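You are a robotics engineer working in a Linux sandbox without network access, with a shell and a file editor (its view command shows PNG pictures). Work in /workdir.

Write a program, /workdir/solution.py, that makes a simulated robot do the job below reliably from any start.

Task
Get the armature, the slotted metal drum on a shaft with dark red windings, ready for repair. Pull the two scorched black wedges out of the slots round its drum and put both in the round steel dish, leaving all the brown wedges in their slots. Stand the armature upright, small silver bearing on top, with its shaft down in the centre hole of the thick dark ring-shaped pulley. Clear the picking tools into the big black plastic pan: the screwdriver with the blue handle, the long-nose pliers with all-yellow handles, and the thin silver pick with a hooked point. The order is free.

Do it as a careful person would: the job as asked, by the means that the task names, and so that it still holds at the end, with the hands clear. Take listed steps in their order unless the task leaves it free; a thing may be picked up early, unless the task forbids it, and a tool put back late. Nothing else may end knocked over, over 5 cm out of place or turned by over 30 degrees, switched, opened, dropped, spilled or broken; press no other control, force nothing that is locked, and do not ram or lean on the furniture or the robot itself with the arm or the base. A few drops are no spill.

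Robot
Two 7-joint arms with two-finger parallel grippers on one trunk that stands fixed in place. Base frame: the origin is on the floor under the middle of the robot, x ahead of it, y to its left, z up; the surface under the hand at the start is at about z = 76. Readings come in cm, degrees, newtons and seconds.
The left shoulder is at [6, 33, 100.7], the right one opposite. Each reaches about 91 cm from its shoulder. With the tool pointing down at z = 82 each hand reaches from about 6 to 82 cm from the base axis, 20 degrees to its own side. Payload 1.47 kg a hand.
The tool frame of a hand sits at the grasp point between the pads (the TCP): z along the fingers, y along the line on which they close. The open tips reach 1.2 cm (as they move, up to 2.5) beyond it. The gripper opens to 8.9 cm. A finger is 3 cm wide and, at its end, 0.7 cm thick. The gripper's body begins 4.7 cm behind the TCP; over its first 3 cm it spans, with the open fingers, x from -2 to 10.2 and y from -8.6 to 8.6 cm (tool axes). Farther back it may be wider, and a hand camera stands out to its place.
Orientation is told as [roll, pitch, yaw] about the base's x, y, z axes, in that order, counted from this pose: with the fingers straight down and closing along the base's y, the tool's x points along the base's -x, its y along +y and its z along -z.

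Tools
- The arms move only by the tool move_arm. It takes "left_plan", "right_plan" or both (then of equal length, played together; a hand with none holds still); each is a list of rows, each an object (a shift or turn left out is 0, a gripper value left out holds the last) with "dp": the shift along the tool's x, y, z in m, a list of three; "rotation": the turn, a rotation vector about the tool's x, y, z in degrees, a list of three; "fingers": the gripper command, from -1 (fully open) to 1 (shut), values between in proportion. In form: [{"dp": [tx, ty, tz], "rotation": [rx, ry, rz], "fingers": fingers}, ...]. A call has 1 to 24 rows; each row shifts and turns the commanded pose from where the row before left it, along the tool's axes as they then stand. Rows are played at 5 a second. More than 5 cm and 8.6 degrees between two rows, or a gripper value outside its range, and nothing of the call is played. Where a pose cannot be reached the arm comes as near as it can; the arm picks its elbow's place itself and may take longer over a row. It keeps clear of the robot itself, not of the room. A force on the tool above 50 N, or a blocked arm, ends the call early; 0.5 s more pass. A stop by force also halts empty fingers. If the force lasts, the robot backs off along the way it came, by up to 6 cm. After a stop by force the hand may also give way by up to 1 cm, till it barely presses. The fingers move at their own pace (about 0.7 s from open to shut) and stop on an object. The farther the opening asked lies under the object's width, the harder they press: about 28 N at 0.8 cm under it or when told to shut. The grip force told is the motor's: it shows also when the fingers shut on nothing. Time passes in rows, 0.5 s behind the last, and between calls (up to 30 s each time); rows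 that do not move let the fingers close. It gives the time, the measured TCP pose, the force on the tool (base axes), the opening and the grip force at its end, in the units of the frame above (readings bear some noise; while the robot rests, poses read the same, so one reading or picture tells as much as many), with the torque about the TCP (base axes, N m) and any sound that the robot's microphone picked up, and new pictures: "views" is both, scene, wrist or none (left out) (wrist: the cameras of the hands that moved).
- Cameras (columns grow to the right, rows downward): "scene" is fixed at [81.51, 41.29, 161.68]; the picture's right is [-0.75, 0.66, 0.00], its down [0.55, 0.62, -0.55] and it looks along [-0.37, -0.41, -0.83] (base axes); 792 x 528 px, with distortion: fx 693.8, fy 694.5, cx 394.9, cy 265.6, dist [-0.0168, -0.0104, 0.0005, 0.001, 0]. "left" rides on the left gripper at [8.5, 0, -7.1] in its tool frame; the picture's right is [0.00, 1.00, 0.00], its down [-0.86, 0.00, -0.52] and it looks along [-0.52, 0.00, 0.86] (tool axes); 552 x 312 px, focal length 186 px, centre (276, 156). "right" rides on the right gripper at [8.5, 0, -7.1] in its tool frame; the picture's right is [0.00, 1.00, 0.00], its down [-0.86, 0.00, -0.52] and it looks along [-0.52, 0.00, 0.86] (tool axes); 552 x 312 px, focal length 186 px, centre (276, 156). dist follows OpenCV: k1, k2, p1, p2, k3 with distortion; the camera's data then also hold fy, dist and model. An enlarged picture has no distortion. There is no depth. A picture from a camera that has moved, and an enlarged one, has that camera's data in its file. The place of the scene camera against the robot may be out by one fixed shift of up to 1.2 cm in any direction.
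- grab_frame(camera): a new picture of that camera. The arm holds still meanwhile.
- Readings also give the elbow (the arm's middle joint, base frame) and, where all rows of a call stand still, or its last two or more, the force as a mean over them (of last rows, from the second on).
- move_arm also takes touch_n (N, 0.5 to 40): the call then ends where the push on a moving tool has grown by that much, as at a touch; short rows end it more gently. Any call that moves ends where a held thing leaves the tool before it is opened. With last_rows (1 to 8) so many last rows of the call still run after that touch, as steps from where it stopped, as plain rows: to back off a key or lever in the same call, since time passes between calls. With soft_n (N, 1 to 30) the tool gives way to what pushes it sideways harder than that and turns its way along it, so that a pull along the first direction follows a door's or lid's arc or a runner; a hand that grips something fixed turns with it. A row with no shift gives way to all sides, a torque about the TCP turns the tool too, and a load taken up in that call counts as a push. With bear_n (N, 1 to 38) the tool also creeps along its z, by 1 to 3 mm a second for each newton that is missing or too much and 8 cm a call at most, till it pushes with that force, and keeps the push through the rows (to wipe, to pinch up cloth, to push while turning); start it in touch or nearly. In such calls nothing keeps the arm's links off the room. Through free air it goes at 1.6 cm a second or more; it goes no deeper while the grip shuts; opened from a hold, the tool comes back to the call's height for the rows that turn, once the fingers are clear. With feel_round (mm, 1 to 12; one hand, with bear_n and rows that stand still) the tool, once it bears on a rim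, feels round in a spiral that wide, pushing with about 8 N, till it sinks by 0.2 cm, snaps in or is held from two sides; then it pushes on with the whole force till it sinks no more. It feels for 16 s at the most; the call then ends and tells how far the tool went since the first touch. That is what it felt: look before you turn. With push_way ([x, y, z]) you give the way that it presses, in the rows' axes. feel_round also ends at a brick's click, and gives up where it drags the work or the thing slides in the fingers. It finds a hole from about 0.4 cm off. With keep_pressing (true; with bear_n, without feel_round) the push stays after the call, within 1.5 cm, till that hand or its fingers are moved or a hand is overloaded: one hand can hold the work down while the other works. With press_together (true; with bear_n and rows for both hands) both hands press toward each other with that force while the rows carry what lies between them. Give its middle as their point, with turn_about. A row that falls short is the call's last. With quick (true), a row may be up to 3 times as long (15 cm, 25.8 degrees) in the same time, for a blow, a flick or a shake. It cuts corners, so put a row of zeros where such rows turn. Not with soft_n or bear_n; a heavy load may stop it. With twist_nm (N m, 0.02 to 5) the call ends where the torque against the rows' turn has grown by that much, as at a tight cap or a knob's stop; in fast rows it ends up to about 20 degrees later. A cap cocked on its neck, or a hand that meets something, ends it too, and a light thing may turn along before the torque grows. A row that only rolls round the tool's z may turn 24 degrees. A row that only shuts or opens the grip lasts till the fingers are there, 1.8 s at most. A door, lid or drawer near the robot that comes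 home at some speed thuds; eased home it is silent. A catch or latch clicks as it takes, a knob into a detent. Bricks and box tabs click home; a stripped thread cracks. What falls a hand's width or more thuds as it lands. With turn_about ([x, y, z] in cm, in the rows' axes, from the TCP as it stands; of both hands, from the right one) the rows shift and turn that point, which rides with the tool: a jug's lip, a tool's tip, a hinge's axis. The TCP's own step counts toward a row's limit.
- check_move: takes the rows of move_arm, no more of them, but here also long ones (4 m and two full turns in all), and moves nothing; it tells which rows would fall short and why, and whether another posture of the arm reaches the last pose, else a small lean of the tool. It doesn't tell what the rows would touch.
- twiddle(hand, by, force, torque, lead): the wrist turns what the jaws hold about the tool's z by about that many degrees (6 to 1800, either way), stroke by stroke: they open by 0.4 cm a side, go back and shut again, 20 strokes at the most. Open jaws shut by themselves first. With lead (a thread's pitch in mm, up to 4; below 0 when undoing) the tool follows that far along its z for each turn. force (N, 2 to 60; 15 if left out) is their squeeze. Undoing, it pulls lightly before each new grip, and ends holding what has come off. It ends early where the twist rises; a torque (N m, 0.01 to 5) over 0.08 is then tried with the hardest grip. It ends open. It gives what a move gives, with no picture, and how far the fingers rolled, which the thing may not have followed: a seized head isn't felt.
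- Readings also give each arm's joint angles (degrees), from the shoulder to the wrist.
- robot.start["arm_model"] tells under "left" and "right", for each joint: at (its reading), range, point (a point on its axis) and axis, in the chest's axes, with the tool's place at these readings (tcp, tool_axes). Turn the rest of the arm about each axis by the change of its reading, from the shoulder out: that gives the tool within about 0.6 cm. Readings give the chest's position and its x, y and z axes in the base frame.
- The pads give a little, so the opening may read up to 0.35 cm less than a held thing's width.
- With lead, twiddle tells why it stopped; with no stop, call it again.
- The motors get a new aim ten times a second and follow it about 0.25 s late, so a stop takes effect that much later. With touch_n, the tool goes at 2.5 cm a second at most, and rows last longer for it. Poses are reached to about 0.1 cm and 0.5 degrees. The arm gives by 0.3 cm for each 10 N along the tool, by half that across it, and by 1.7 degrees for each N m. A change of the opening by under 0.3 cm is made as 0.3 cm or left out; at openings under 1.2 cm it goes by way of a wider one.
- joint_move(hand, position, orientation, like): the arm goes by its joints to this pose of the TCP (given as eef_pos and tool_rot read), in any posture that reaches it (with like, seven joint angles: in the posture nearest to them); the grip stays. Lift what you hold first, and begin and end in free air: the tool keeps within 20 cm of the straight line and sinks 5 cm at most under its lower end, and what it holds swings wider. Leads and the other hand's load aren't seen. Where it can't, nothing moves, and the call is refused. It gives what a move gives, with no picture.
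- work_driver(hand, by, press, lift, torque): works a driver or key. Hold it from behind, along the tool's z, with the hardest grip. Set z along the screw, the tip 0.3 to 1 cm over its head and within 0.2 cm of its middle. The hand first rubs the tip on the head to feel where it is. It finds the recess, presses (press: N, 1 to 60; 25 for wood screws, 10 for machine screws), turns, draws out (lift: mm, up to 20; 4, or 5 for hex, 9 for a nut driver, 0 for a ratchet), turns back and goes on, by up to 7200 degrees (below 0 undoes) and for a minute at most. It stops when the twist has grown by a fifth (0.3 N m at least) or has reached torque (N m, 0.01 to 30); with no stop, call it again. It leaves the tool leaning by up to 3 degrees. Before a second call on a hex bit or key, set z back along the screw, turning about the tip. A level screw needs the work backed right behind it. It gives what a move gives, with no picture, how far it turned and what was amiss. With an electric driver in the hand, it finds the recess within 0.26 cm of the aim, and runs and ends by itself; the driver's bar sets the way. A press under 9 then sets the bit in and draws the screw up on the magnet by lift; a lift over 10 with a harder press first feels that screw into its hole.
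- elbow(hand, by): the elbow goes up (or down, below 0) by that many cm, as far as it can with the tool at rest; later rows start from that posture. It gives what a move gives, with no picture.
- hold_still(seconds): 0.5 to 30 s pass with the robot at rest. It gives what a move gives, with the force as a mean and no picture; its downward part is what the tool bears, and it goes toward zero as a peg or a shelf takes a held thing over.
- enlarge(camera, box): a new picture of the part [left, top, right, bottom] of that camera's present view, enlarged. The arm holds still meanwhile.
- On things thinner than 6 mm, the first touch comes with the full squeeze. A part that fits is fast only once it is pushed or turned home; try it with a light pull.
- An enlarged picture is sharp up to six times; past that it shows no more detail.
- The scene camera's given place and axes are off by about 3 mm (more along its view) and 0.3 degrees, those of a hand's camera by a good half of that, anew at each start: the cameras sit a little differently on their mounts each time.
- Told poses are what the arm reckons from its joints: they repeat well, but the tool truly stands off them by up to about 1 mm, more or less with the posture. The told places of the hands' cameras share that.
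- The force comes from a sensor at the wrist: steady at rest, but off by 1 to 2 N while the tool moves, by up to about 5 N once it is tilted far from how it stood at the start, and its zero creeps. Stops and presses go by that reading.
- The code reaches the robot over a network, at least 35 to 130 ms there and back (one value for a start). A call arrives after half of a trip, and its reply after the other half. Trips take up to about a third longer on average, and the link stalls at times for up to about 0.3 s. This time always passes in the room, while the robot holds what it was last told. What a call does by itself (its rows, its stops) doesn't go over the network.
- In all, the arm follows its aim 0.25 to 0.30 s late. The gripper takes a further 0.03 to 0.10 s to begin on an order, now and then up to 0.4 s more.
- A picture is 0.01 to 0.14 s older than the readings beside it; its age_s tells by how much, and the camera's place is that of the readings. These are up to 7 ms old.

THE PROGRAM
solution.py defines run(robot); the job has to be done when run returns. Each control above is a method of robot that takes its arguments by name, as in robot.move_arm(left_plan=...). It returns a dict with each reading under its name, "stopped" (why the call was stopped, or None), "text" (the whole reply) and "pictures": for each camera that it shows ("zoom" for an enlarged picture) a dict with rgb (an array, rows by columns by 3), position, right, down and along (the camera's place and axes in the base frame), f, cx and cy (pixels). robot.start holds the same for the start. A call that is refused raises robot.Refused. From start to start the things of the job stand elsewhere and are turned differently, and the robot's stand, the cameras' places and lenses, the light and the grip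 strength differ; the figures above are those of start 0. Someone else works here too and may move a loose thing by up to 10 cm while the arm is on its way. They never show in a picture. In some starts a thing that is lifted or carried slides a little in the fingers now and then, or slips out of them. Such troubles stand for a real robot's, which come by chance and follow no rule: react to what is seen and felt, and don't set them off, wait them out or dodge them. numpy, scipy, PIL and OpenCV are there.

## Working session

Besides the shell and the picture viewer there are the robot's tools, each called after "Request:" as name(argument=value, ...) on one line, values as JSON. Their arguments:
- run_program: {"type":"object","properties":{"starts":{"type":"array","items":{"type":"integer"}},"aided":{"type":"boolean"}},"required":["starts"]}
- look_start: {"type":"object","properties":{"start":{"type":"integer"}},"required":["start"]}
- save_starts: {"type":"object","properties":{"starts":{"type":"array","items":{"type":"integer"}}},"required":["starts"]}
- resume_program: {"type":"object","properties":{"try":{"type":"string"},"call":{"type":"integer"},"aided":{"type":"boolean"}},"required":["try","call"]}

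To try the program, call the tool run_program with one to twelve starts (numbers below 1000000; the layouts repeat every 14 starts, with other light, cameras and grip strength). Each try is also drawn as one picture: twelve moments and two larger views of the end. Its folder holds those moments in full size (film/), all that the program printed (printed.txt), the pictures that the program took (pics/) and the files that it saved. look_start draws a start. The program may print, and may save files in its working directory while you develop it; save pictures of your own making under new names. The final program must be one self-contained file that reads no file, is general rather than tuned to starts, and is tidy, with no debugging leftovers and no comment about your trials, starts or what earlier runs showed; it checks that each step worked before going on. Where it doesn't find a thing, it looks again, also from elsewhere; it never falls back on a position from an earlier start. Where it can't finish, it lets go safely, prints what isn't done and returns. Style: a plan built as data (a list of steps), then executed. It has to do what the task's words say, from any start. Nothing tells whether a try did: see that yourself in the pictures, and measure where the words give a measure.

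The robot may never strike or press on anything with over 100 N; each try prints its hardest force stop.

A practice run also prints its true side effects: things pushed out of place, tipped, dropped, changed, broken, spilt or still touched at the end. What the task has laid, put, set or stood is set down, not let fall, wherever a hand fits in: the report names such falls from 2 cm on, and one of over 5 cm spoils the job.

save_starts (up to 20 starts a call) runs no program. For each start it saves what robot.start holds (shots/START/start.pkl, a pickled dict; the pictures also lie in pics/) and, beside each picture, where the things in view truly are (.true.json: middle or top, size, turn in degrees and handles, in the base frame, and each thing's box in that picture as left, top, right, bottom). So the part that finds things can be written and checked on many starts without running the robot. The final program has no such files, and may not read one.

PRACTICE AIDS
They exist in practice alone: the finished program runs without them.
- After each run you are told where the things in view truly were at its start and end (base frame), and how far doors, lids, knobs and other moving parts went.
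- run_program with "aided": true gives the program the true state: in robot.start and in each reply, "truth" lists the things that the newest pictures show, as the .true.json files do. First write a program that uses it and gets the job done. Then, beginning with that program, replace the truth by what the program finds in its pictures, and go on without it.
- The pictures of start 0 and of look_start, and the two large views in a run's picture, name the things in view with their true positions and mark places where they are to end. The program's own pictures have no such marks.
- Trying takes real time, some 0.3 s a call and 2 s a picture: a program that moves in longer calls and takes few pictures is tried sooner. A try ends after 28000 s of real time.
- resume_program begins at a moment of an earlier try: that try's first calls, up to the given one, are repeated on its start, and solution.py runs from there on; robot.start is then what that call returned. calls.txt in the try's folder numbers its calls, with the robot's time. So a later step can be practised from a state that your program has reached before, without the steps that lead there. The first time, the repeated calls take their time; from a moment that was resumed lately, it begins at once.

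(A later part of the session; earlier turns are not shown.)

```bash
cd /workdir; cat src/d_vision.py src/e_armature.py
```

```text
# --------------------------------------------------------------------------- pictures

BENCH = (20.0, 95.0, 60.0)      # the part of it that the arms can work on: nearest x, farthest x, half width


def ramp(value, zero, one):
    return np.clip((value - zero) / (one - zero), 0.0, 1.0)


def blurred(image, sigma):
    return cv2.GaussianBlur(image, (0, 0), sigma) if sigma > 0.25 else image


def look_up(image, spots):
    """The values of an image at spots given as column + 1j * row."""
    columns, rows = spots.real.astype(np.float32), spots.imag.astype(np.float32)
    return cv2.remap(np.ascontiguousarray(image, np.float32), columns, rows, cv2.INTER_LINEAR)


class View:
    """A picture with its camera. Screens are convex clouds of points that hide the scene behind them."""

    def __init__(self, picture, screens=()):
        self.rgb = picture["rgb"].astype(np.float32)
        self.eye = np.array(picture["position"], float)
        self.axes = np.array([picture["right"], picture["down"], picture["along"]], float)
        self.focal = np.array([picture["f"], picture.get("fy", picture["f"])])
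        self.centre = np.array([picture["cx"], picture["cy"]])
        self.distortion = picture.get("dist", (0.0,) * 5)
        self.clear = np.ones(self.rgb.shape[:2], np.float32)
        for cloud in screens:
            if self.depth(cloud).min() > 1:
                corners = np.clip(self.project(cloud), -2e4, 2e4).astype(np.int32)
                cv2.fillConvexPoly(self.clear, cv2.convexHull(corners), 0.0)

    def depth(self, points):
        return (points - self.eye) @ self.axes[2]

    def project(self, points):
        local = (points - self.eye) @ self.axes.T
        x, y = np.moveaxis(local[..., :2] / np.maximum(local[..., 2:], 1e-3), -1, 0)
        k1, k2, p1, p2, k3 = self.distortion
        r2 = np.minimum(x * x + y * y, 1.0)
        gain = 1 + r2 * (k1 + r2 * (k2 + r2 * k3))
        bent = [x * gain + 2 * p1 * x * y + p2 * (r2 + 2 * x * x), y * gain + p1 * (r2 + 2 * y * y) + 2 * p2 * x * y]
        return np.stack(bent, axis=-1) * self.focal + self.centre

    def features(self, points, scale):
        """Edges and colours on a grid of points that has `scale` points to the cm, and where they are in sight."""
        pixels = np.clip(self.project(points) - 0.5, -9, 9999).astype(np.float32)
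        clear = cv2.remap(self.clear, pixels, None, cv2.INTER_NEAREST)
        clear = cv2.erode(clear, np.ones((5, 5), np.uint8))
        if not clear.any():
            return {name: 0 * clear for name in FEATURES}, clear
        fineness = self.focal[0] / np.median(self.depth(points[clear > 0])) / scale
        rgb = cv2.remap(blurred(self.rgb, 0.4 * fineness), pixels, None, cv2.INTER_LINEAR, borderMode=cv2.BORDER_REPLICATE)
        r, g, b = np.moveaxis(np.log(blurred(rgb, 0.6) + 8), -1, 0)
        light, warm, sallow = (r + g + b) / 3, r - g, g - b
        width = np.hypot(1.0, 0.8 / fineness)
        steps = [(cv2.Sobel(c, -1, 1, 0) + 1j * cv2.Sobel(c, -1, 0, 1)) * width / 3 for c in (light, warm, sallow)]
        edges = sum(s * s for s in steps) / (sum(np.abs(s) ** 2 for s in steps) + 0.13 ** 2)
        bright = np.percentile(light[clear > 0], 75)
        colour = np.dstack([light - 2, 2 * warm + 2, 2 * sallow + 2])
        odd = colour - cv2.medianBlur(np.clip(colour * 60, 0, 255).astype(np.uint8), 2 * int(1.6 * scale) + 1) / np.float32(60)
        return {
            "edges": edges,
            "light": light,
            "red": warm - sallow,
            "blue": ramp(warm, -0.1, -0.45) * ramp(sallow, -0.05, -0.25),
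            "yellow": ramp(sallow - warm, 0.0, 0.2) * ramp(sallow, 0.2, 0.35) * ramp(warm, -0.15, 0.0),
            "wine": ramp(warm - sallow, 0.27, 0.5) * ramp(warm, 0.25, 0.45) * ramp(light - bright, -0.1, -0.4),
            "slender": ramp(np.linalg.norm(odd, axis=2), 0.12, 0.36),
            "sooty": ramp(np.linalg.norm(odd, axis=2), 0.2, 0.6) * ramp(odd[..., 0], -0.1, -0.35) * ramp(warm, 0.5, 0.35),
            "grey": ramp(warm + sallow, 0.42, 0.28),
            "black": ramp(light - bright, -0.25, -0.7) * ramp(np.abs(warm - 0.1), 0.45, 0.25),
        }, clear


FEATURES = ("edges", "light", "red", "blue", "yellow", "wine", "slender", "sooty", "grey", "black")


class Patch:
    """What some views show, laid on a square of a plane. Each spot is taken from the views that face it best."""

    def __init__(self, views, plane, half, scale):
        self.plane, self.scale, self.middle = plane, scale, int(half * scale)
        ticks = np.arange(-self.middle, self.middle + 1) / scale
        points = plane.p + ticks[None, :, None] * plane.R[:, 0] + ticks[:, None, None] * plane.R[:, 1]
        sums, total = dict.fromkeys(FEATURES, 0.0), 0.0
        for view in views:
            features, clear = view.features(points, scale)
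            weight = clear * (0.1 + np.abs(unit(view.eye - points) @ plane.R[:, 2])).astype(np.float32) ** 10
            total = total + weight
            sums = {name: sums[name] + weight * features[name] for name in FEATURES}
        self.points, self.clear = points, (total > 0).astype(np.float32)
        self.maps = {name: sums[name] / np.where(total > 0, total, 1) for name in FEATURES}

    def within(self, score, radius):
        """The smoothed map of scores, struck out beyond radius from the middle and off the bench."""
        x, y, _ = np.moveaxis(self.points, -1, 0)
        near = np.linalg.norm(self.points - self.plane.p, axis=-1) <= radius
        return np.where(near & (x > BENCH[0]) & (x < BENCH[1]) & (np.abs(y) < BENCH[2]), blurred(score, 0.7), -1.0)


# --------------------------------------------------------------------------- flat things

def arc(radius, start=0, end=180, centre=(0, 0)):
    angles = np.radians(np.linspace(start, end, 2 + int(abs(end - start) / 6)))
    return list(centre + radius * np.column_stack([np.cos(angles), np.sin(angles)]))


# Outlines from above, one half of each, with x along the thing. The body has the colour; lines are further edges.
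# The height is that of the outline; a thing looks the same again after period; detail is how finely it is drawn.
# A tell is two boxes (x, x, y, y), by how much more the colour must cover the first, as drawn or mirrored,
# and what failing that takes off the score.
Shape = namedtuple("Shape", "height period detail colour body lines tells", defaults=([], []))
SHAPES = {
    "screwdriver": Shape(
        TABLE + 1.7, 360, 1.0, "blue",
        body=[(0, 0), (0, 0.7), (-0.7, 1), (-1.6, 0.87), (-3.2, 1.1), (-5.5, 1.3), (-7, 1.15), (-7.85, 0.6), (-7.85, 0)],
        lines=[[(0.2, 0.25), (7, 0.25)]]),
    "pliers": Shape(
        TABLE + 1.1, 360, 1.0, "yellow",
        body=[(-2, 0.55), (-1.65, 1.5), (-2.7, 1.8), (-4.5, 2), (-6.2, 2.1), (-8.3, 1.75), (-8.3, 0.78), (-6.2, 1.1),
              (-2.7, 0.77), (-2, 0.55)],
        lines=[[(3.8, 0.15), (0.8, 0.75), (0, 0.92), (-0.7, 0.8), (-1.65, 1.35)]]),
    "pick": Shape(
        TABLE + 0.9, 360, 1.3, "slender",
        body=[(-3.2, 0), (-3.2, 0.16), (0, 0.16), (0, 0.43), (4.9, 0.43), (4.9, 0)],
        lines=[[(-0.1, 0.16), (-2.8, 0.16)]],
        tells=[((0.6, 4.3, -1, 1), (-2.6, -0.6, -1, 1), 0.12, 0.3),              # the handle is thicker than the stem,
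               ((0.6, 4.3, -0.3, 0.3), (5.6, 6.6, -0.3, 0.3), 0.4, 0.3),         # it ends here
               ((0.6, 4.3, -0.3, 0.3), (0.6, 4.3, 0.75, 1.2), 0.5, 0.3),         # and is no thicker;
               ((-2.6, -0.6, -0.12, 0.12), (-5, -4.2, -0.2, 0.2), 0.25, 0.3),    # the stem ends there,
               ((-4, -2.9, 0.45, 0.95), (-4, -2.9, -0.95, -0.45), 0.09, 0.1)]),  # in a hook to one side
    "wedge": Shape(TABLE + 0.5, 180, 1.0, "sooty", body=[(1, 0), (1, 0.2), (-1, 0.2), (-1, 0)]),
    "pulley": Shape(TABLE + 4.1, 0, 1.3, None, body=arc(5.2), lines=[arc(r) for r in (1.75, 2.3, 2.95, 3.25, 4.0)]),
    "pulley's rim": Shape(TABLE + 4.1, 0, 1.3, None, body=arc(5.2)),
    "dish": Shape(TABLE + 4.2, 0, 0.7, "grey", body=arc(7.4)),
    "pan": Shape(
        TABLE + 5.8, 180, 0.5, "black",
        body=[(11, 0)] + arc(2.6, 0, 90, (8.4, 5.4)) + arc(2.6, 90, 180, (-8.4, 5.4)) + [(-11, 0)]),
}
FAIR_FIT, CLEAR_FIT = 0.55, 0.7

Sighting = namedtuple("Sighting", "score pose")


def traced(lines, scale):
    """Points, as complex numbers, every half grid step along the lines and their mirror images, and their ways."""
    points, ways = [], []
    for line in lines:
        corners = np.array(line, float) @ [1, 1j]
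        for a, b in zip(corners, corners[1:]):
            n = int(np.ceil(abs(b - a) * 2 * scale))
            if n:
                points.append(a + (b - a) * (np.arange(n) + 0.5) / n)
                ways.append(np.full(n, (b - a) / abs(b - a) * np.sqrt(abs(b - a) / n)))
    points, ways = np.concatenate(points), np.concatenate(ways)
    return np.concatenate([points, points.conj()]), np.concatenate([ways, ways.conj()])


def extent(name):
    return float(np.abs(traced([SHAPES[name].body] + SHAPES[name].lines, 1)[0]).max())


def stencils(shape, yaw, scale):
    """Correlation kernels of a shape: edge ways, edge weights, and body against its surroundings."""
    spin = np.exp(1j * np.radians(yaw))
    points, ways = traced([shape.body] + shape.lines, scale)
    length = np.sum(np.abs(ways) ** 2)
    spots = points * spin * scale
    rim = max(2, int(round(0.09 * np.abs(points).max() * scale)))
    half = int(np.abs(spots).max()) + 2 * rim + 2
    cells = np.round(spots.imag).astype(int) + half, np.round(spots.real).astype(int) + half
    across, weights = np.zeros((2 * half + 1,) * 2, np.complex64), np.zeros((2 * half + 1,) * 2, np.float32)
    np.add.at(across, cells, -(ways * spin) ** 2 / length)
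    np.add.at(weights, cells, np.abs(ways) ** 2 / length)
    body, corners = np.zeros(weights.shape, np.uint8), np.array(shape.body, float) @ [1, 1j]
    for outline in (corners, corners.conj()):
        outline = outline * spin * scale + half * (1 + 1j)
        cv2.fillPoly(body, [np.round(16 * np.column_stack([outline.real, outline.imag])).astype(np.int32)], 1, shift=4)
    grown = [cv2.dilate(body, cv2.getStructuringElement(cv2.MORPH_ELLIPSE, (2 * k + 1,) * 2)) for k in (1, 1 + rim)]
    inside, around = cv2.erode(body, np.ones((2, 2), np.uint8)), grown[1] - grown[0]
    return across, weights, (inside / max(1, inside.sum())).astype(np.float32), (around / around.sum()).astype(np.float32)


def correlate(image, kernel):
    return cv2.filter2D(np.ascontiguousarray(image, np.float32), -1, np.ascontiguousarray(kernel), borderType=cv2.BORDER_CONSTANT)


def match(shape, patch, yaws):
    """For each spot of the patch, how well the shape fits there at best, and at which yaw."""
    best, best_yaw = np.full(patch.clear.shape, -1.0), np.zeros(patch.clear.shape)
    edges = patch.maps["edges"]
    for yaw in yaws:
        across, weights, inside, around = stencils(shape, yaw, patch.scale)
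        score = correlate(edges.real, across.real) + correlate(edges.imag, across.imag)
        score /= np.maximum(correlate(patch.clear, weights), 0.7)
        if shape.colour:
            share = [correlate(patch.maps[shape.colour], part) / np.maximum(correlate(patch.clear, part), 0.6)
                     for part in (inside, around)]
            score = (score + share[0] - share[1]) / 2
        best_yaw[score > best] = yaw
        best = np.maximum(best, score)
    return best, best_yaw


def peaks(score, apart, count):
    """(column, row) of the highest peaks of a map, highest first."""
    score, found = score.copy(), []
    for _ in range(count):
        found.append(cv2.minMaxLoc(score)[3])
        cv2.circle(score, found[-1], int(apart), -1.0, -1)
    return found


def level(point, z):
    return Pose(at_height(point, z), np.eye(3))


def spot_flat(name, views, centre, radius, count):
    """The likeliest places of a flat thing within about radius of centre."""
    shape, size = SHAPES[name], extent(name)
    patch = Patch(views, level(centre, shape.height), radius + size, 4.5 * shape.detail)
    score, yaws = match(shape, patch, np.arange(0, shape.period or 1, min(15.0, 45 / size / shape.detail)))
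    return [Sighting(score[row, column], Pose(patch.points[row, column], turn(UP, yaws[row, column])))
            for column, row in peaks(patch.within(score, radius), max(1.2, 0.6 * size) * patch.scale, count)]


def tell_margins(shape, views, pose):
    """By how much a thing that lies at the pose passes each tell of the shape."""
    patch = Patch(views, pose, max(np.abs(tell[:2]).max() for tell in shape.tells) + 1, 24)

    def cover(x0, x1, y0, y1, mirror):
        box = np.linspace(x0, x1, 24) + 1j * mirror * np.linspace(y0, y1, 24)[:, None]
        spots = box * patch.scale + patch.middle * (1 + 1j)
        return look_up(patch.maps[shape.colour], spots).mean() if look_up(patch.clear, spots).mean() > 0.7 else np.nan

    return [np.nan_to_num([cover(*more, mirror) - cover(*less, mirror) for mirror in (1, -1)]).max() - least
            for more, less, least, _ in shape.tells]


def measure_flat(name, views, guess):
    """The pose of a flat thing that lies about at guess."""
    shape, size = SHAPES[name], extent(name)
    patch = Patch(views, level(guess.p, shape.height), 1.3 * size + 2, 9 * shape.detail)
    steps = np.arange(-5, 6) * 12 / size / shape.detail if shape.period else np.zeros(1)
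    scores, yaws = match(shape, patch, azimuth_of(guess.R[:, 0]) + steps)
    column, row = peaks(patch.within(scores, 0.4 + 0.1 * size), 1, 1)[0]
    score, pose = scores[row, column], Pose(patch.points[row, column], turn(UP, yaws[row, column]))
    if shape.tells:
        score -= ramp(np.array(tell_margins(shape, views, pose)), 0, -0.1) @ [tell[-1] for tell in shape.tells]
    return Sighting(score, pose)


def end_for_end(name, pose):
    """The pose in which a thing covers the same ground the other way round."""
    along = np.array(SHAPES[name].body)[:, 0]
    return Pose(pose.p + (along.min() + along.max()) * pose.R[:, 0], rolled(pose.R))


def best_flat(name, view, centre, radius):
    """The best fit of a flat thing within about radius of centre, whichever way round it lies."""
    pose = spot_flat(name, [view], centre, radius, 1)[0].pose
    poses = [pose, end_for_end(name, pose)] if SHAPES[name].period == 360 else [pose]
    return best_first(measure_flat(name, [view], pose) for pose in poses)[0]


def spot_wedges(view, centre, radius, in_dish):
    """Small black bars that lie by themselves within radius of centre, at its height. In the dish, two may touch."""
    patch = Patch([view], Pose(centre, np.eye(3)), radius + 2, 24)
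    _, labels, stats, _ = cv2.connectedComponentsWithStats((patch.maps["sooty"] > 0.5).astype(np.uint8))
    found = []
    for label in np.flatnonzero(stats[1:, cv2.CC_STAT_AREA] > 0.2 * patch.scale ** 2) + 1:
        blob = labels == label
        points = patch.points[blob]
        variances, axes = np.linalg.eigh(np.cov(points[:, :2].T))
        width, length = np.sqrt(12 * np.abs(variances))
        pose = Pose(points.mean(axis=0), turn(UP, azimuth_of(axes[:, 1])))
        if flat_distance(pose.p, centre) > radius or not 1.7 < length < 4.4:
            continue
        is_bar = length < 2.3 and width < 0.6 and len(points) > 0.85 * length * width * patch.scale ** 2
        gap = cv2.distanceTransform((~blob).astype(np.uint8), cv2.DIST_L2, 3) / patch.scale
        around = (gap > 0.2) & (gap < 0.7)
        if in_dish:
            found += [Sighting(1.0, pose)] * (1 if is_bar else 2 * (len(points) < 1.9 * patch.scale ** 2))
        elif is_bar and patch.clear[around].all() and patch.maps["grey"][around].mean() < 0.6:
            found.append(Sighting(1 - 1.3 * patch.maps["slender"][around].mean() - abs(length - 2) / 2, pose))
    return best_first(found)


def best_first(sightings):
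    return sorted(sightings, key=lambda sighting: -sighting.score)

# --------------------------------------------------------------------------- the armature in pictures

DRUM_RADIUS, DRUM_TOP = 3.8, 0.95
ARMATURE = {    # a stack of cylinders: from and to along the axis, counted from the middle toward the bearing; radius
    "long shaft": (-5.5, -2.2, 0.5),
    "lower windings": (-2.1, -1.2, 3.05),
    "drum": (-1.2, DRUM_TOP, DRUM_RADIUS),
    "upper windings": (DRUM_TOP, 1.8, 3.05),
    "commutator": (1.8, 3.7, 1.33),
    "bearing": (4.0, 4.7, 1.1),
    "short shaft": (3.7, 5.5, 0.5),
}
SEATED = SHAPES["pulley"].height + 2.2      # height of the armature's middle when it stands in the pulley
LYING = TABLE + 4.2
RESTING_TILTS = (53, 90, 117)               # on an edge of the drum and an end of the shaft, or on the drum alone


def stands(armature):
    return armature.R[2, 2] > np.cos(np.radians(14))


def on_cylinder(radius, s, angles):
    radius, s, angles = np.broadcast_arrays(radius, s, angles)
    return np.stack([radius * np.cos(angles), radius * np.sin(angles), s], axis=-1).reshape(-1, 3)


def unhidden(points, eye):
    """Which points, given in the armature's axes like the eye, are not behind a part of it."""
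    low, high, radius = np.array(list(ARMATURE.values())).T
    ray = eye - points
    ends = (np.array([low + 0.03, high - 0.03])[:, None] - points[:, 2:]) / np.where(ray[:, 2:], ray[:, 2:], 1e-9)
    enter, leave = np.maximum(ends.min(axis=0), 0), np.minimum(ends.max(axis=0), 1)
    nearest = -np.sum(points[:, :2] * ray[:, :2], axis=1) / np.sum(ray[:, :2] ** 2, axis=1)
    t = np.clip(nearest[:, None], enter, leave)
    distance = np.linalg.norm(points[:, None, :2] + t[..., None] * ray[:, None, :2], axis=2)
    return ~((enter < leave) & (distance < radius - 0.03)).any(axis=1)


def armature_marks(pose, eye):
    """Offsets from the middle of what the eye sees: edge points and their ways, windings, and bare metal."""
    R = frame(pose.R[:, 2], eye - pose.p + 1e-6)
    eye = (eye - pose.p) @ R
    edges, ways = [], []
    for name, (low, high, radius) in ARMATURE.items():
        if "windings" in name:
            continue
        angles = np.linspace(0, 2 * np.pi, int(10 + 14 * radius), endpoint=False)
        for s in (low, high) if name in ("drum", "bearing") else (max(low, high, key=abs),):
            edges.append(on_cylinder(radius, s, angles))
            ways.append(on_cylinder(1, 0, angles + np.pi / 2))
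        if eye[0] > 1.2 * radius:
            flanks = np.arccos(radius / eye[0]) * np.array([-1, 1])
            edges.append(on_cylinder(radius, np.arange(low + 0.15, high, 0.25)[:, None], flanks))
            ways.append(np.tile(UP, (len(edges[-1]), 1)))
    edges, ways = np.vstack(edges), np.vstack(ways)
    angles = np.linspace(0, 2 * np.pi, 30, endpoint=False)
    windings = np.vstack([on_cylinder(r, s, angles) for r, s in ((2.1, 1.8), (2.8, 1.8), (3.05, 1.35), (3.05, -1.7), (2.4, -2.1))])
    metal = np.vstack([on_cylinder(r, s, angles) for r, s in ((3.8, 0.5), (3.8, -0.7), (3.55, 0.95), (3.55, -1.2), (1.1, 4.4))])
    seen = unhidden(edges, eye)
    return [marks @ R.T for marks in (edges[seen], ways[seen], windings[unhidden(windings, eye)], metal[unhidden(metal, eye)])]


class Portrait(Patch):
    """A patch that faces the camera, on which points in space can be looked up."""

    def __init__(self, view, centre, half, scale):
        super().__init__([view], Pose(centre, frame(centre - view.eye, view.axes[0])), half, scale)
        self.eye = view.eye

    def spots(self, points):
        """Column + 1j * row."""
        local = (points - self.eye) @ self.plane.R
        return (local[..., 0] + 1j * local[..., 1]) / local[..., 2] * np.linalg.norm(self.plane.p - self.eye) * self.scale + self.middle * (1 + 1j)

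    def read(self, image, points):
        return look_up(image, self.spots(points))

    def share(self, colour, points):
        """How much of each row of points has this colour."""
        return self.read(self.maps[colour], points).sum(axis=1) / np.maximum(self.read(self.clear, points).sum(axis=1), 0.5 * points.shape[1])

    def edginess(self, edges, points, ways):
        """How well edges run along the ways through each row of points."""
        way = self.spots(points + 0.05 * ways) - self.spots(points)
        across = -way ** 2 / np.maximum(np.abs(way) ** 2, 1e-9)
        agreement = self.read(edges.real, points) * across.real + self.read(edges.imag, points) * across.imag
        return agreement.sum(axis=1) / np.maximum(self.read(self.clear, points).sum(axis=1), 0.6 * points.shape[1])


def settle(portrait, guess, give, stages):
    """Shift and tip a guess of the armature till it fits. It is held to its height and tilt as loosely as give."""
    random, pose = np.random.default_rng(0), guess
    for blur, spread, rounds in stages:
        edges = portrait.maps["edges"]
        edges = blurred(edges.real.copy(), blur * portrait.scale) + 1j * blurred(edges.imag.copy(), blur * portrait.scale)
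        points, ways, windings, metal = armature_marks(pose, portrait.eye)
        mean, spreads = np.zeros(6), spread * np.array([1, 1, min(1.0, give), 0.13, 0.13, 0.13])
        for _ in range(rounds):
            trials = mean + spreads * random.normal(size=(100, 6))
            trials[0] = mean
            spins = Rotation.from_rotvec(np.cross(pose.R[:, 2], trials[:, 3:])).as_matrix().transpose(0, 2, 1)
            places = (pose.p + trials[:, :3])[:, None]
            scores = (0.65 * portrait.edginess(edges, places + points @ spins, ways @ spins)
                      + 0.35 * (portrait.share("wine", places + windings @ spins) - portrait.share("wine", places + metal @ spins)))
            tilts = np.arccos(np.clip((pose.R[:, 2] @ spins)[:, 2], -1, 1)) - np.arccos(np.clip(guess.R[2, 2], -1, 1))
            scores -= 0.01 * np.log1p(((places[:, 0, 2] - guess.p[2]) ** 2 + (8 * tilts) ** 2) / give ** 2)
            elite = trials[np.argsort(-scores)[:12]]
            mean, spreads = elite.mean(axis=0), 0.4 * spreads + 0.6 * elite.std(axis=0)
        spin = Rotation.from_rotvec(np.cross(pose.R[:, 2], mean[3:])).as_matrix()
        pose = Pose(pose.p + mean[:3], spin @ pose.R)
    return Sighting(scores.max(), pose)


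def measure_armature(view, guess, give=0.3):
    """The pose of the armature, which is about at guess."""
    return settle(Portrait(view, guess.p, 9, 14), guess, give, [(0.2, 0.5, 5), (0.08, 0.25, 6), (0.04, 0.1, 6)])


def spot_windings(views, centre, radius, count):
    """The likeliest places of the dark red windings within about radius of centre."""
    patch = Patch(views, level(centre, LYING + 1.5), radius + 3, 4)
    wine = blurred(patch.maps["wine"], 1.5 * patch.scale)
    return [Sighting(wine[row, column], level(patch.points[row, column], LYING + 1.5))
            for column, row in peaks(patch.within(wine, radius), 6 * patch.scale, count)]


def pose_armature(view, windings):
    """The pose of an armature whose windings are seen at this point, however it rests on the bench or on something."""
    portrait, sight, found = Portrait(view, windings, 11, 7), windings - view.eye, []
    rests = [(SEATED, 0, 0)] + [(LYING, tilt, yaw) for tilt in RESTING_TILTS for yaw in range(0, 360, 20)]
    for height, tilt, yaw in rests:
        R = turn(UP, yaw) @ turn([0, 1, 0], tilt)
        offset = armature_marks(Pose(windings, R), view.eye)[2].mean(axis=0)
        middle = windings + sight * (height + offset[2] - windings[2]) / sight[2] - offset
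        found.append(settle(portrait, Pose(middle, R), 0.3, [(0.2, 0.7, 3)]))
    lifts = [shifted(pose, sight * lift / sight[2]) for _, pose in best_first(found)[:4] for lift in (0, 1.7, 3.3)]
    found = [settle(portrait, pose, 0.3, [(0.15, 0.4, 4), (0.08, 0.2, 3)]) for pose in lifts]
    return best_first(measure_armature(view, sighting.pose) for sighting in best_first(found)[:4])[0]


def wedge_signs(view, armature):
    """Directions from the axis to the slots that face the camera, and how clearly a wedge sticks out of each.

    A scorched wedge shows as an even, colourless bar against the red windings or the bright end of the drum."""
    R = frame(armature.R[:, 2], view.eye - armature.p)
    portrait = Portrait(view, armature.p + R @ [3, 0, 1], 4, 36)
    angles = np.radians(np.arange(-52, 52.5))

    def bars(radius, low, high, aside=0.0):
        """Lightness and redness along lines parallel to the axis, one for each angle."""
        points = armature.p + on_cylinder(radius, np.linspace(low, high, 12), angles[:, None]).reshape(-1, 12, 3) @ R.T
        points += np.reshape(aside, (-1, 1, 1)) * unit(np.cross(R[:, 2], view.eye - points))
        return np.array([portrait.read(portrait.maps[name], points) for name in ("light", "red")])

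    flank = bars(DRUM_RADIUS, -0.8, 0.6)
    groove = np.minimum(np.roll(flank[0], 5, axis=0), np.roll(flank[0], -5, axis=0)).mean(axis=1) - flank[0].mean(axis=1)
    slots = [k for k in range(5, len(angles) - 5) if groove[k] >= max(0.15, groove[max(5, k - 9):min(k + 10, len(angles) - 5)].max())]
    steel, windings = np.median(flank[1]), np.median(bars(2.6, 1.8, 1.8)[1])
    half_width = 0.1 * np.abs(np.cos(1.15 * angles)) + 0.22 * np.abs(np.sin(1.15 * angles))
    light, red = np.mean([bars(3.5, 1.45, 2.25, k * half_width) for k in (-0.4, 0, 0.4)], axis=0)
    plain = (ramp((red - steel) / max(0.2, windings - steel), 0.7, 0.35)
             * ramp(np.abs(light - np.median(light, axis=1, keepdims=True)), 0.35, 0.15))
    beside = [bars(3.5, 1.45, 2.25, k * (half_width + 0.14)) for k in (-1, 1)]
    signs = np.min([(plain * ramp(np.maximum((other[0] - light) / 0.5, (other[1] - red) / 0.25), 0, 1)).mean(axis=1)
                    for other in beside], axis=0)
    return on_cylinder(1, 0, angles[slots]) @ R.T, np.array([signs[k - 3:k + 4].max() for k in slots])
```

```bash
cd /workdir; cat src/f_routes.py src/g_eyes.py
```

```text
# --------------------------------------------------------------------------- grasps and routes

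# Places along a thing to take it by, its widths there, their slack, the extra opening on the way down,
# how high above the bench the finger tips may stop, and where its middle is.
Grip = namedtuple("Grip", "stations widths slack spread highest middle")
GRIPS = {
    "screwdriver": Grip((-6.5, -5.0), (2.6, 2.6), 0.45, 1.1, 1.7, 0.0),
    "pliers": Grip((-3.2, 0.6, -5.2), (3.8, 1.85, 4.0), 0.55, 1.3, 0.85, -2.2),
    "pick": Grip((1.9, 0.6, 3.4), (0.85, 0.85, 0.85), 0.2, 1.5, 0.85, 0.6),
    "wedge": Grip((0.0,), (0.25,), 0.2, 1.4, 0.7, 0.0),
}
MAT = TABLE + 0.5
DISH_FLOOR = TABLE + 1.4
OVER_PULLEY = SEATED + 5.0      # heights of the armature's middle: with its shaft clear of the pulley,
OVER_MAT = SEATED + 2.4         # and clear of the small things on the mat
WEDGES_FACE = -142.0            # the azimuth from which one hand reaches both wedges while the other steadies
CARRY = TABLE + 8.0             # finger tips with a light thing in them pass over the rims at this height
FINGER_WIDTH = 3.0
HAND_CORNERS = np.array([(x, s * y, z) for s in (-1, 1) for x, y, z in
                         [(2, 3, -4.7), (2, 7, -4.7), (-2, 3, -4.7), (-2, 7, -4.7), (6, 2, -4.7), (10, 2, -4.7),
                          (1.5, 4, -2), (-1.5, 4, -2)]])
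OPEN_TIPS = np.array([(x, s * y, 1.5) for s in (-1, 1) for x in (-1.5, 1.5) for y in (4.4, 5.2)])

Fetch = namedtuple("Fetch", "station way lean yaw")
Stand = namedtuple("Stand", "side slant camera_up tilt yaw")
Pull = namedtuple("Pull", "tilt skew")


def flat_grasp(name, thing, how):
    """The pose in which the fingers straddle a thing that lies flat, their lowest corners on the mat."""
    grip = GRIPS[name]
    R = leaning(azimuth_of(thing.R[:, 0]) + how.way, how.lean)
    point = at_height(thing.p + grip.stations[how.station] * thing.R[:, 0], MAT)
    lowest_corner = FINGER_WIDTH * (0.5 * abs(R[2, 0]) * UP + 0.4 * R[2, 0] * R[:, 0] * [1, 1, 0])
    return Pose(point + lowest_corner - tip_reach(grip.widths[how.station]) * R[:, 2], R)


def flat_carry(name, thing, grasp, berth, yaw):
    """Lift the thing, draw it off the clutter toward the robot, then turn it and bring it over its berth."""
    rise = (CARRY + tip_reach(0) - grasp.p[2]) * UP
    lifted, middle = shifted(grasp, rise), thing.p + GRIPS[name].middle * thing.R[:, 0] + rise
    inward = np.array([min(0.0, berth.p[0] + 12 - middle[0]), 0, 0])
    return [lifted, shifted(lifted, inward)] + swung(shifted(lifted, inward), middle + inward, yaw, at_height(berth.p, middle[2]))


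def crowding(pose, armature):
    """A cost for a hand whose body comes close to the armature."""
    if armature is None:
        return 0.0
    corners = pose.p + HAND_CORNERS @ pose.R.T
    gap = min(np.linalg.norm(corners - armature.p - s * armature.R[:, 2], axis=1).min() - r
              for s, r in ((0.0, 4.0), (2.8, 1.6), (4.6, 1.2)))
    return 8.0 * max(0.0, 2.5 - gap)


def fetch_routes(rig, name, thing, berths, armature):
    routes = []
    stations = range(len(GRIPS[name].stations))
    for hand, station, way, lean in itertools.product(SIDE, stations, (0, 180), (0, 10, 18, 28, -15)):
        grasp = flat_grasp(name, thing, Fetch(station, way, lean, 0))
        hover = shifted(grasp, 6 * UP)
        cost = 3 * station + {0: 0, 10: 1, 18: 3, 28: 7, -15: 6}[lean] + crowding(grasp, armature)
        for berth in berths:
            for yaw in both_ways(azimuth_of(berth.R[:, 0]) - azimuth_of(thing.R[:, 0])):
                carry = flat_carry(name, thing, grasp, berth, yaw)
                poses = [rig.over(hand, hover), hover, grasp] + carry + [shifted(carry[-1], -8 * UP)]
                routes.append(Route(hand, poses, cost + abs(yaw) / 90, Fetch(station, way, lean, round(yaw))))
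    return routes


def side_frame(armature, side):
    """The armature's axes, the first pointing to the side that the hand comes from.

    That side is an azimuth where it stands, and an angle from the top where it lies."""
    if stands(armature):
        return frame(armature.R[:, 2], heading(side))
    return frame(armature.R[:, 2], UP) @ turn(UP, side)


def drum_grasp(armature, how):
    """The pose with the fingers on two sides of the drum and the hand slanting off the armature's axis."""
    R = side_frame(armature, how.side) @ turn([0, 1, 0], how.slant)
    tips = armature.p - 0.13 * armature.R[:, 2] - 1.1 * R[:, 2] - 0.4 * R[:, 0]
    return Pose(tips + tip_reach(2 * DRUM_RADIUS) * R[:, 2], frame(-R[:, 2], R[:, 0] * (-1 if how.camera_up else 1)))


def facing(armature, side):
    """The azimuth to which the hand's side of the armature points once it has been tipped upright."""
    return side if stands(armature) else azimuth_of(-armature.R[:, 2])


def carried(grasp, thing, goal):
    """Where the hand that holds the thing so has to be for the thing to be at goal."""
    Q = goal.R @ thing.R.T
    return Pose(goal.p + Q @ (grasp.p - thing.p), Q @ grasp.R)


def scrapes(pose):
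    """Whether the body of the hand comes down among the things on the mat."""
    return (pose.p + HAND_CORNERS @ pose.R.T)[:, 2].min() < TABLE + 2.8 or pose.R[2, 2] > -0.45


def stubbing(grasp, pulley):
    """A cost for open fingers that would come down on the pulley or the mat before they are round the drum."""
    tips = grasp.p + OPEN_TIPS @ grasp.R.T
    ground = np.where(np.linalg.norm((tips - pulley.p)[:, :2], axis=1) < extent("pulley") + 0.3, pulley.p[2], MAT)
    return 25 * max(0.0, np.max(ground - tips[:, 2]))


def drum_grasps(rig, armature, pulley, slants):
    """Routes as far as a grasp on the drum."""
    sides = range(80, 281, 20) if stands(armature) else (0, 15, -15, 25, -25)
    for hand, side, slant, camera_up in itertools.product(SIDE, sides, slants, (True, False)):
        how = Stand(side, slant, camera_up, 0, 0)
        grasp = drum_grasp(armature, how)
        hover = backed(grasp, 7)
        if not scrapes(grasp):
            cost = stubbing(grasp, pulley) + (abs(side - 180) / 30 if stands(armature) else abs(side) / 8)
            yield Route(hand, [rig.over(hand, hover), hover, grasp], cost, how)


def extended(route, poses, cost, how):
    return Route(route.hand, route.poses + poses, route.cost + cost, how)


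def tipping_carry(arm, armature, grasp, pulley, how):
    """Lift the armature, turn it where the arm has room, and hold it at its new tilt just short of the pulley."""
    off = (armature.p - pulley.p) * [1, 1, 0]
    in_front = np.linalg.norm(off) > 11.5 and unit(off)[0] < -0.7
    middle = at_height(armature.p, max(LYING, armature.p[2]) + 2.6 if in_front else OVER_PULLEY)
    lifted = shifted(grasp, middle - armature.p)
    turning = swung(lifted, middle, how.yaw, middle)
    inward = max((arm.drawn_in(pose, 2.0).p - pose.p for pose in turning), key=np.linalg.norm)
    short = (at_height(pulley.p, OVER_MAT) + 12 * unit(off + inward) if in_front
             else at_height(pulley.p, OVER_PULLEY) + 12 * heading(180))
    goal = Pose(short, turn(UP, facing(armature, how.side) + how.yaw) @ turn([0, 1, 0], -how.tilt))
    tipped = carried(grasp, Pose(armature.p, side_frame(armature, how.side)), goal)
    return [lifted] + [shifted(pose, inward) for pose in [lifted] + turning] + [tipped]


def stand_routes(rig, armature, pulley, wedges):
    """Ways to stand the armature in the pulley, cheapest where its scorched wedges come to face the hands."""
    routes = []
    for route in drum_grasps(rig, armature, pulley, (45, 53, 37, 60)):
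        grasp, (side, slant, camera_up, _, _) = route.poses[-1], route.detail
        held = Pose(armature.p, side_frame(armature, side))
        offset = azimuth_of(np.sum(wedges, axis=0) @ held.R) if len(wedges) else 0.0
        for end in WEDGES_FACE - 9 + np.array([0, -8, 8, -18, -30, -45, -60, -80, 20]):
            seated = carried(grasp, held, Pose(at_height(pulley.p, SEATED), turn(UP, end)))
            miss = abs(wrap(end + offset - WEDGES_FACE))
            for yaw in both_ways(end - facing(armature, side)):
                how = route.detail._replace(yaw=round(yaw))
                carry = tipping_carry(rig.arms[route.hand], armature, grasp, pulley, how)
                cost = 20 * np.tanh(miss / 70) + abs(yaw) / 90 + abs(slant - 45) / 5 + 6 * (not camera_up)
                routes.append(extended(route, carry + [shifted(seated, (OVER_PULLEY - SEATED) * UP), seated], cost, how))
    return [route for route in routes if not scrapes(route.poses[-1])]


def turning_carry(armature, grasp, yaw):
    """Turn the armature about its axis, lifted off its seat but with the shaft in the hole."""
    return swung(shifted(grasp, 0.9 * UP), armature.p, yaw, armature.p)


def turning_routes(rig, armature, pulley, out):
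    """Ways to turn the seated armature, cheapest where they bring the slot at `out` to face the hands."""
    wanted, routes = wrap(WEDGES_FACE - azimuth_of(out)), []
    for route, share in itertools.product(drum_grasps(rig, armature, pulley, (45, 53, 37)), (1, 0.75, 0.55, 0.35)):
        how = route.detail._replace(yaw=round(share * wanted))
        cost = abs(wanted - how.yaw) / 5 + abs(how.slant - 45) / 5 + 6 * (not how.camera_up)
        routes.append(extended(route, turning_carry(armature, route.poses[-1], how.yaw), cost, how))
    return routes


def righting_routes(rig, armature, pulley):
    """Ways to lay the armature down in front of the pulley: bearing up, or else at least turned toward the robot."""
    tilts, routes = {RESTING_TILTS[0], round(np.degrees(np.arccos(armature.R[2, 2])))}, []
    grasps = drum_grasps(rig, armature, pulley, range(30, 151, 15))
    for route, tilt, yaw in itertools.product(grasps, tilts, range(-180, 181, 45)):
        grasp, how = route.poses[-1], route.detail._replace(tilt=tilt, yaw=yaw)
        carry = tipping_carry(rig.arms[route.hand], armature, grasp, pulley, how)
        laid = Pose(at_height(carry[-1].p, LYING), carry[-1].R)
        cost = abs(yaw) / 45 + 8 * (2 + grasp.R[2, 2] + laid.R[2, 2])
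        if tilt != RESTING_TILTS[0]:
            cost += 15 + 15 * max(0.0, 0.3 - heading(facing(armature, how.side) + yaw)[0])
        routes.append(extended(route, carry + [laid], cost, how))
    return [route for route in routes if not scrapes(route.poses[-1])]


def wedge_grasp(armature, out, how):
    """The pose with the finger tips against the drum's upper edge, on either side of a wedge."""
    R = leaning(azimuth_of(-out) + how.skew, how.tilt)
    edge = armature.p + DRUM_RADIUS * out + DRUM_TOP * armature.R[:, 2]
    return Pose(edge + 0.33 * R[:, 0] - (tip_reach(0) - 0.03) * R[:, 2], R)


def wedge_carry(grasp, out, berth, release):
    """Draw the wedge up out of its slot and away from the armature, and bring it over its berth."""
    drawn = shifted(grasp, 1.6 * UP)
    return [drawn, shifted(drawn, 5 * out), Pose(at_height(berth, CARRY) - tip_reach(0) * release[:, 2], release)]


def pull_routes(rig, armature, out, berth):
    routes = []
    for hand, tilt, skew, lean in itertools.product(SIDE, (45, 54, 62), (0, -9, 9), (0, 22)):
        how = Pull(tilt, skew)
        grasp = wedge_grasp(armature, out, how)
        hover = backed(grasp, 2)
        outward = azimuth_of(berth - rig.arms[hand].shoulder)
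        carry = wedge_carry(grasp, out, berth, leaning(outward + 20 * (not lean) * np.sign(wrap(azimuth_of(-out) - outward)), lean))
        viewpoint = shifted(grasp, 11 * out + 4 * UP)
        poses = [rig.over(hand, viewpoint), viewpoint, hover, grasp] + carry + [shifted(carry[-1], -8 * UP)]
        routes.append(Route(hand, poses, (tilt - 45) / 4 + abs(skew) + lean / 10 + 8 * (hand == "left"), how))
    return routes


def bearing_grasp(armature, R):
    """The pose with the lower corners of the fingers on the bearing."""
    upward = R[:, 0] * np.sign(R[2, 0])
    return Pose(armature.p + 3.7 * armature.R[:, 2] + 1.5 * upward - 2.2 * R[:, 2], R)


def steady_routes(rig, hand, armature, other_heading):
    """Ways to take the standing armature by its bearing, well aside of the other hand."""
    routes = []
    for apart, tilt, camera_up in itertools.product((90, 100, 115), (50, 60, 40), (False, True)):
        R = leaning(other_heading - SIDE[hand] * apart, tilt)
        grasp = bearing_grasp(armature, R if camera_up else rolled(R))
        hover = backed(grasp, 7)
        cost = abs(apart - 100) / 5 + abs(tilt - 50) / 4 + 10 * camera_up
        routes.append(Route(hand, [rig.over(hand, hover), hover, grasp], cost))
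    return routes

# --------------------------------------------------------------------------- looking

BALL = unit([np.roll((0, a, b), k) for a in (-1, 1) for b in (-1.62, 1.62) for k in range(3)])
MIDDLE_OF_BENCH = np.array([52.0, 0.0, TABLE])
SURVEYS = [[(34, 26), (64, 20)], [(44, 38), (58, 6), (30, 8)]]     # places to look down from, on each hand's side
SURE_OF_ARMATURE, SURE_OF_WEDGE = 0.37, 0.5
NOTHING = Sighting(0.0, None)


def finger_screens(pose, opening):
    inner, tip = opening / 2 - 0.1, tip_reach(opening) + 0.1
    outline = [(inner, tip), (inner + 1, tip), (inner, tip - 4), (inner + 3.6, tip - 4), (inner + 4.2, -4.7), (inner, -4.7)]
    clouds = [[(x, s * y, z) for x in (-1.7, 1.7) for y, z in outline] for s in (-1, 1)]
    clouds.append([(x, y, -4.7) for x in (-2, 2.4) for y in (-9, 9)])
    return [pose.p + np.array(cloud) @ pose.R.T for cloud in clouds]


def looking_down(eye, azimuth, tilt=0.0):
    """The pose of a hand whose camera is at eye and looks down, tipped by tilt toward azimuth."""
    R = leaning(azimuth, CAMERA_LEAN + tilt)
    return Pose(eye - R @ CAMERA_IN_TOOL, R)


def has_moved(before, after):
    return flat_distance(before.p, after.p) > 2.0


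Slot = namedtuple("Slot", "score way")


class Eyes:
    """Finds things with the cameras and remembers where each was seen last."""

    def __init__(self, rig):
        self.rig, self.known, self.overview = rig, {}, []
        self.vain_searches = Counter()
        self.first = dict(rig.robot.start["pictures"])
        self.first_poses = {hand: rig.pose(hand) for hand in SIDE}

    # ----- pictures

    def screens(self, camera, subject=None):
        """What hides the scene from a camera: the fingers, the arms, and a load unless the picture is of that."""
        clouds = []
        for hand, arm in self.rig.arms.items():
            pose, opening = self.rig.pose(hand), self.rig.opening(hand)
            clouds += finger_screens(pose, opening)
            if self.rig.is_gripping(hand) and (subject is None or np.linalg.norm(subject - pose.p) > 6):
                clouds.append(pose.p + 0.7 * opening * BALL)
            if hand != camera:
                centres, radii = arm.balls(self.rig.posture(hand))
                clouds += [centre + 0.85 * radius * BALL for centre, radius in zip(centres[0, :-1], radii)]
        return clouds

    def frame(self, camera, subject=None):
        return View(self.rig.call("grab_frame", camera=camera)["pictures"][camera], self.screens(camera, subject))

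    def zoom(self, camera, centre, radius):
        """A picture enlarged so far that it just holds a ball of this radius."""
        lens, size = View(self.first[camera]), np.array(self.first[camera]["rgb"].shape[1::-1])
        point = centre if camera == "scene" else carried(Pose(centre, np.eye(3)), self.rig.pose(camera), self.first_poses[camera]).p
        corners = np.clip(lens.project(point + radius * 1.15 * BALL), 0, size)
        part = np.clip(np.max(np.ptp(corners, axis=0) / size), 1 / 6, 1)
        if part > 0.9:
            return self.frame(camera, centre)
        corner = np.clip((corners.min(axis=0) + corners.max(axis=0) - part * size) / 2, 0, size - part * size)
        reply = self.rig.call("enlarge", camera=camera, box=np.concatenate([corner, corner + part * size]).round(1).tolist())
        return View(reply["pictures"]["zoom"], self.screens(camera, centre))

    def bring_camera(self, routes):
        """Begin the best of the routes, with the other hand out of the way; gives the hand."""
        route, _ = self.rig.best(routes)
        self.rig.make_room(route)
        self.rig.begin([route])
        self.rig.set_opening(route.hand, FULL_OPENING)
        return route.hand

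    def look_down_on(self, point):
        routes = []
        for hand, aside, short in itertools.product(SIDE, (0, -25, 25), (4, 10, 18)):
            azimuth = azimuth_of(point - self.rig.arms[hand].shoulder) + aside
            eye = at_height(point, CRUISE + 11) - short * heading(azimuth)
            pose = looking_down(eye, azimuth, short - 4)
            if aside == 0 and short == 4 and self.rig.is_at(hand, pose, within=5, turned=12):
                return hand
            routes.append(Route(hand, [pose], short + abs(aside) / 8 + flat_distance(self.rig.pose(hand).p, point) / 15))
        return self.bring_camera(routes)

    def survey(self, round_):
        """Picture the whole bench from above; the second round does it from other places and with the scene camera."""
        self.overview = []
        for hand in SIDE:
            self.rig.park(hand)
        if round_:
            self.overview.append(self.frame("scene"))
        for hand, side in SIDE.items():
            for x, y in SURVEYS[round_]:
                poses = [looking_down(np.array([x, side * y, CRUISE + 13]), side * aside) for aside in (0, -25, 25)]
                self.bring_camera([Route(hand, [pose], 2 * k) for k, pose in enumerate(poses)])
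                self.overview.append(self.frame(hand))

    # ----- things

    @staticmethod
    def candidates(name, views, centre, radius, count):
        if name == "armature":
            return [s.pose for s in spot_windings(views, centre, radius, count) if s.score > 0.08]
        if name == "wedge":
            return [s.pose for view in views for s in spot_wedges(view, at_height(centre, MAT), radius, False)][:count]
        sightings = [s for s in spot_flat(name, views, centre, radius, count * (3 if SHAPES[name].tells else 1)) if s.score > 0.2]
        if SHAPES[name].tells:
            sightings = best_first(measure_flat(name, views, s.pose) for s in sightings)
        return [s.pose for s in sightings[:count]]

    def examine(self, name, camera, guess):
        """Take a close look at a place; gives what fits the thing best there."""
        if name == "armature":
            view = self.zoom(camera, guess.p, 8.0)
            score, pose = pose_armature(view, spot_windings([view], guess.p, 5, 1)[0].pose.p)
            return Sighting(score * FAIR_FIT / SURE_OF_ARMATURE, pose)
        centre = at_height(guess.p, SHAPES[name].height)
        view = self.zoom(camera, centre, extent(name) + 2)
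        if name == "wedge":
            return (spot_wedges(view, centre, 2, False) + [NOTHING])[0]
        return best_flat(name, view, centre, 3)

    def watch(self, name, camera, guess):
        """Look for a thing at and round a place without moving; gives its pose if it is there."""
        best = self.examine(name, camera, guess)
        if best.score < CLEAR_FIT or has_moved(guess, best.pose):
            for other in self.candidates(name, [self.frame(camera)], guess.p, 22, 3):
                best = best_first([best, self.examine(name, camera, other)])[0]
                if best.score >= CLEAR_FIT:
                    break
        if best.score < FAIR_FIT:
            return None
        self.known[name] = best.pose
        return best.pose

    def guesses(self, name):
        """Places to look for a thing: where it was seen last, then the likeliest in ever fresher surveys."""
        if name in self.known:
            yield self.known.pop(name)
        for round_ in ([None] if self.overview else []) + [0, 1]:
            if round_ is not None:
                self.survey(round_)
            yield from self.candidates(name, self.overview, MIDDLE_OF_BENCH, 56, 3)

    def find(self, name):
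        """The pose of a thing, from a fresh look at it from above."""
        for guess in self.guesses(name) if self.vain_searches[name] < 2 else ():
            try:
                found = self.watch(name, self.look_down_on(guess.p), guess)
            except OutOfReach:
                continue
            if found:
                return found
        self.vain_searches[name] += 1
        raise Lost(f"the {name} is nowhere to be seen")

    def recall(self, name):
        return self.known[name] if name in self.known else self.find(name)

    def confirm(self, name, hand):
        """The pose of a thing that the hand has come near."""
        found = self.watch(name, hand, self.known[name]) or self.watch(name, "scene", self.known[name])
        if found is None:
            raise Setback(f"the {name} is no longer where it was")
        return found

    def follow(self, name, hand):
        """The pose of the thing that a load is about to be put in: the known one, unless it is clearly elsewhere."""
        for camera in (hand, "scene"):
            known = self.known[name]
            score, pose = best_flat(name, self.frame(camera), known.p, 12)
            if has_moved(known, pose) and score >= CLEAR_FIT:
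                self.known[name] = pose
            if not has_moved(self.known[name], pose) and score >= 0.75 * FAIR_FIT:
                break
        return self.known[name]

    def is_in_pulley(self, armature):
        """Whether the armature stands at the height of its seat, with the pulley's rim showing all round it."""
        if not stands(armature) or abs(armature.p[2] - SEATED) > 1.2:
            return False
        rim = best_flat("pulley's rim", self.zoom(self.look_down_on(armature.p), armature.p, 8), armature.p, 1.3)
        if rim.score >= 0.9 * FAIR_FIT:
            self.known["pulley"] = rim.pose
        return rim.score >= 0.9 * FAIR_FIT

    def armature_at(self, camera, guess, give):
        """The pose of the armature if it is about at guess."""
        sighting = measure_armature(self.zoom(camera, guess.p + guess.R[:, 2], 6.5), guess, give)
        if sighting.score < 0.85 * SURE_OF_ARMATURE:
            raise Setback("the armature is not where it should be")
        return sighting.pose

    def slots_from(self, hand, within):
        """The slots within an angle of a hand's camera: how clearly a wedge sticks out of each, and its direction."""
        known = self.known["armature"]
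        guess, give = (level(known.p, SEATED), 0.12) if stands(known) else (known, 0.3)
        armature = self.known["armature"] = self.armature_at(hand, guess, give)
        eye = self.rig.pose(hand).p + self.rig.pose(hand).R @ CAMERA_IN_TOOL
        R = frame(armature.R[:, 2], eye - armature.p)
        directions, signs = wedge_signs(self.zoom(hand, armature.p + R @ [3.2, 0, 0.7], 2.6), armature)
        return best_first(Slot(sign, way) for sign, way in zip(signs, directions) if way @ R[:, 0] > np.cos(np.radians(within)))

    def look_across(self, armature, side):
        """Bring a camera to where it sees a side of the armature well, at a slant to its axis."""
        routes = []
        for hand, aside, slant in itertools.product(SIDE, (0, -15, 15), (50, 62, 42)):
            back = frame(armature.R[:, 2], side) @ turn(UP, aside) @ turn([0, 1, 0], slant)[:, 2]
            eye = armature.p + back * (CRUISE + 9 - armature.p[2]) / max(back[2], 0.55)
            tilt = np.degrees(np.arccos(back[2]))
            azimuth = azimuth_of(-back if tilt > 20 else eye - self.rig.arms[hand].shoulder)
            pose = looking_down(at_height(eye, CRUISE + 11), azimuth, max(0.0, tilt - 25))
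            routes.append(Route(hand, [pose], abs(aside) / 5 + abs(slant - 50) / 5))
        return self.bring_camera(routes)

    def wedges(self, wanted, empty=()):
        """Directions to the scorched wedges that stick out of the armature; looks round it till enough are seen.

        Slots at which the fingers have closed on nothing count for less."""
        armature, found = self.known["armature"], []
        sides = [heading(WEDGES_FACE + by) for by in (24, -24, 70, -70, -115)] if stands(armature) else [UP]
        for side in sides:
            if len(found) >= wanted:
                break
            try:
                slots = self.slots_from(self.look_across(armature, side), 32 if stands(armature) else 42)
            except Setback:
                continue
            for score, way in slots:
                if score - 0.2 * sum(way @ other > 0.985 for other in empty) >= SURE_OF_WEDGE and all(way @ other < 0.93 for other in found):
                    found.append(way)
        return found[:wanted]

    def wedges_in_dish(self):
        floor = at_height(self.find("dish").p, DISH_FLOOR)
        return len(spot_wedges(self.zoom(self.look_down_on(floor), floor, 7), floor, 5.4, True))

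    def loose_wedge(self, near):
        """Whether a wedge lies loose about there."""
        hand = self.look_down_on(near)
        ahead = heading(azimuth_of(self.rig.pose(hand).R[:, 0]))
        for along, across in ((0, 0), (-8, 0), (8, 0), (0, -14), (0, 14)):
            tile = at_height(near, MAT) + along * ahead + across * np.cross(UP, ahead)
            for guess in self.candidates("wedge", [self.zoom(hand, tile, 5)], tile, 9, 3):
                score, pose = self.examine("wedge", hand, guess)
                if score >= FAIR_FIT:
                    self.known["wedge"] = pose
                    return True
        return False

    def bare_spot(self):
        """A wide empty place on the bench that both hands reach."""
        between = np.array([40.0, 0.0, TABLE])
        patch = Patch([self.frame(self.look_down_on(between))], level(between, TABLE), 32, 2)
        light = patch.maps["light"]
        bare = (patch.clear == 0) | (np.abs(light - np.percentile(light[patch.clear > 0], 70)) < 0.3)
        room = cv2.distanceTransform(bare.astype(np.uint8), cv2.DIST_L2, 5) / patch.scale
        for name in ("dish", "pan"):
            room = np.minimum(room, np.linalg.norm(patch.points - level(self.recall(name).p, TABLE).p, axis=-1) - extent(name))
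        worth = np.minimum(room, 12) - 0.1 * np.linalg.norm(patch.points - between, axis=-1)
        column, row = peaks(patch.within(worth.astype(np.float32), 16), 1, 1)[0]
        return patch.points[row, column]
```

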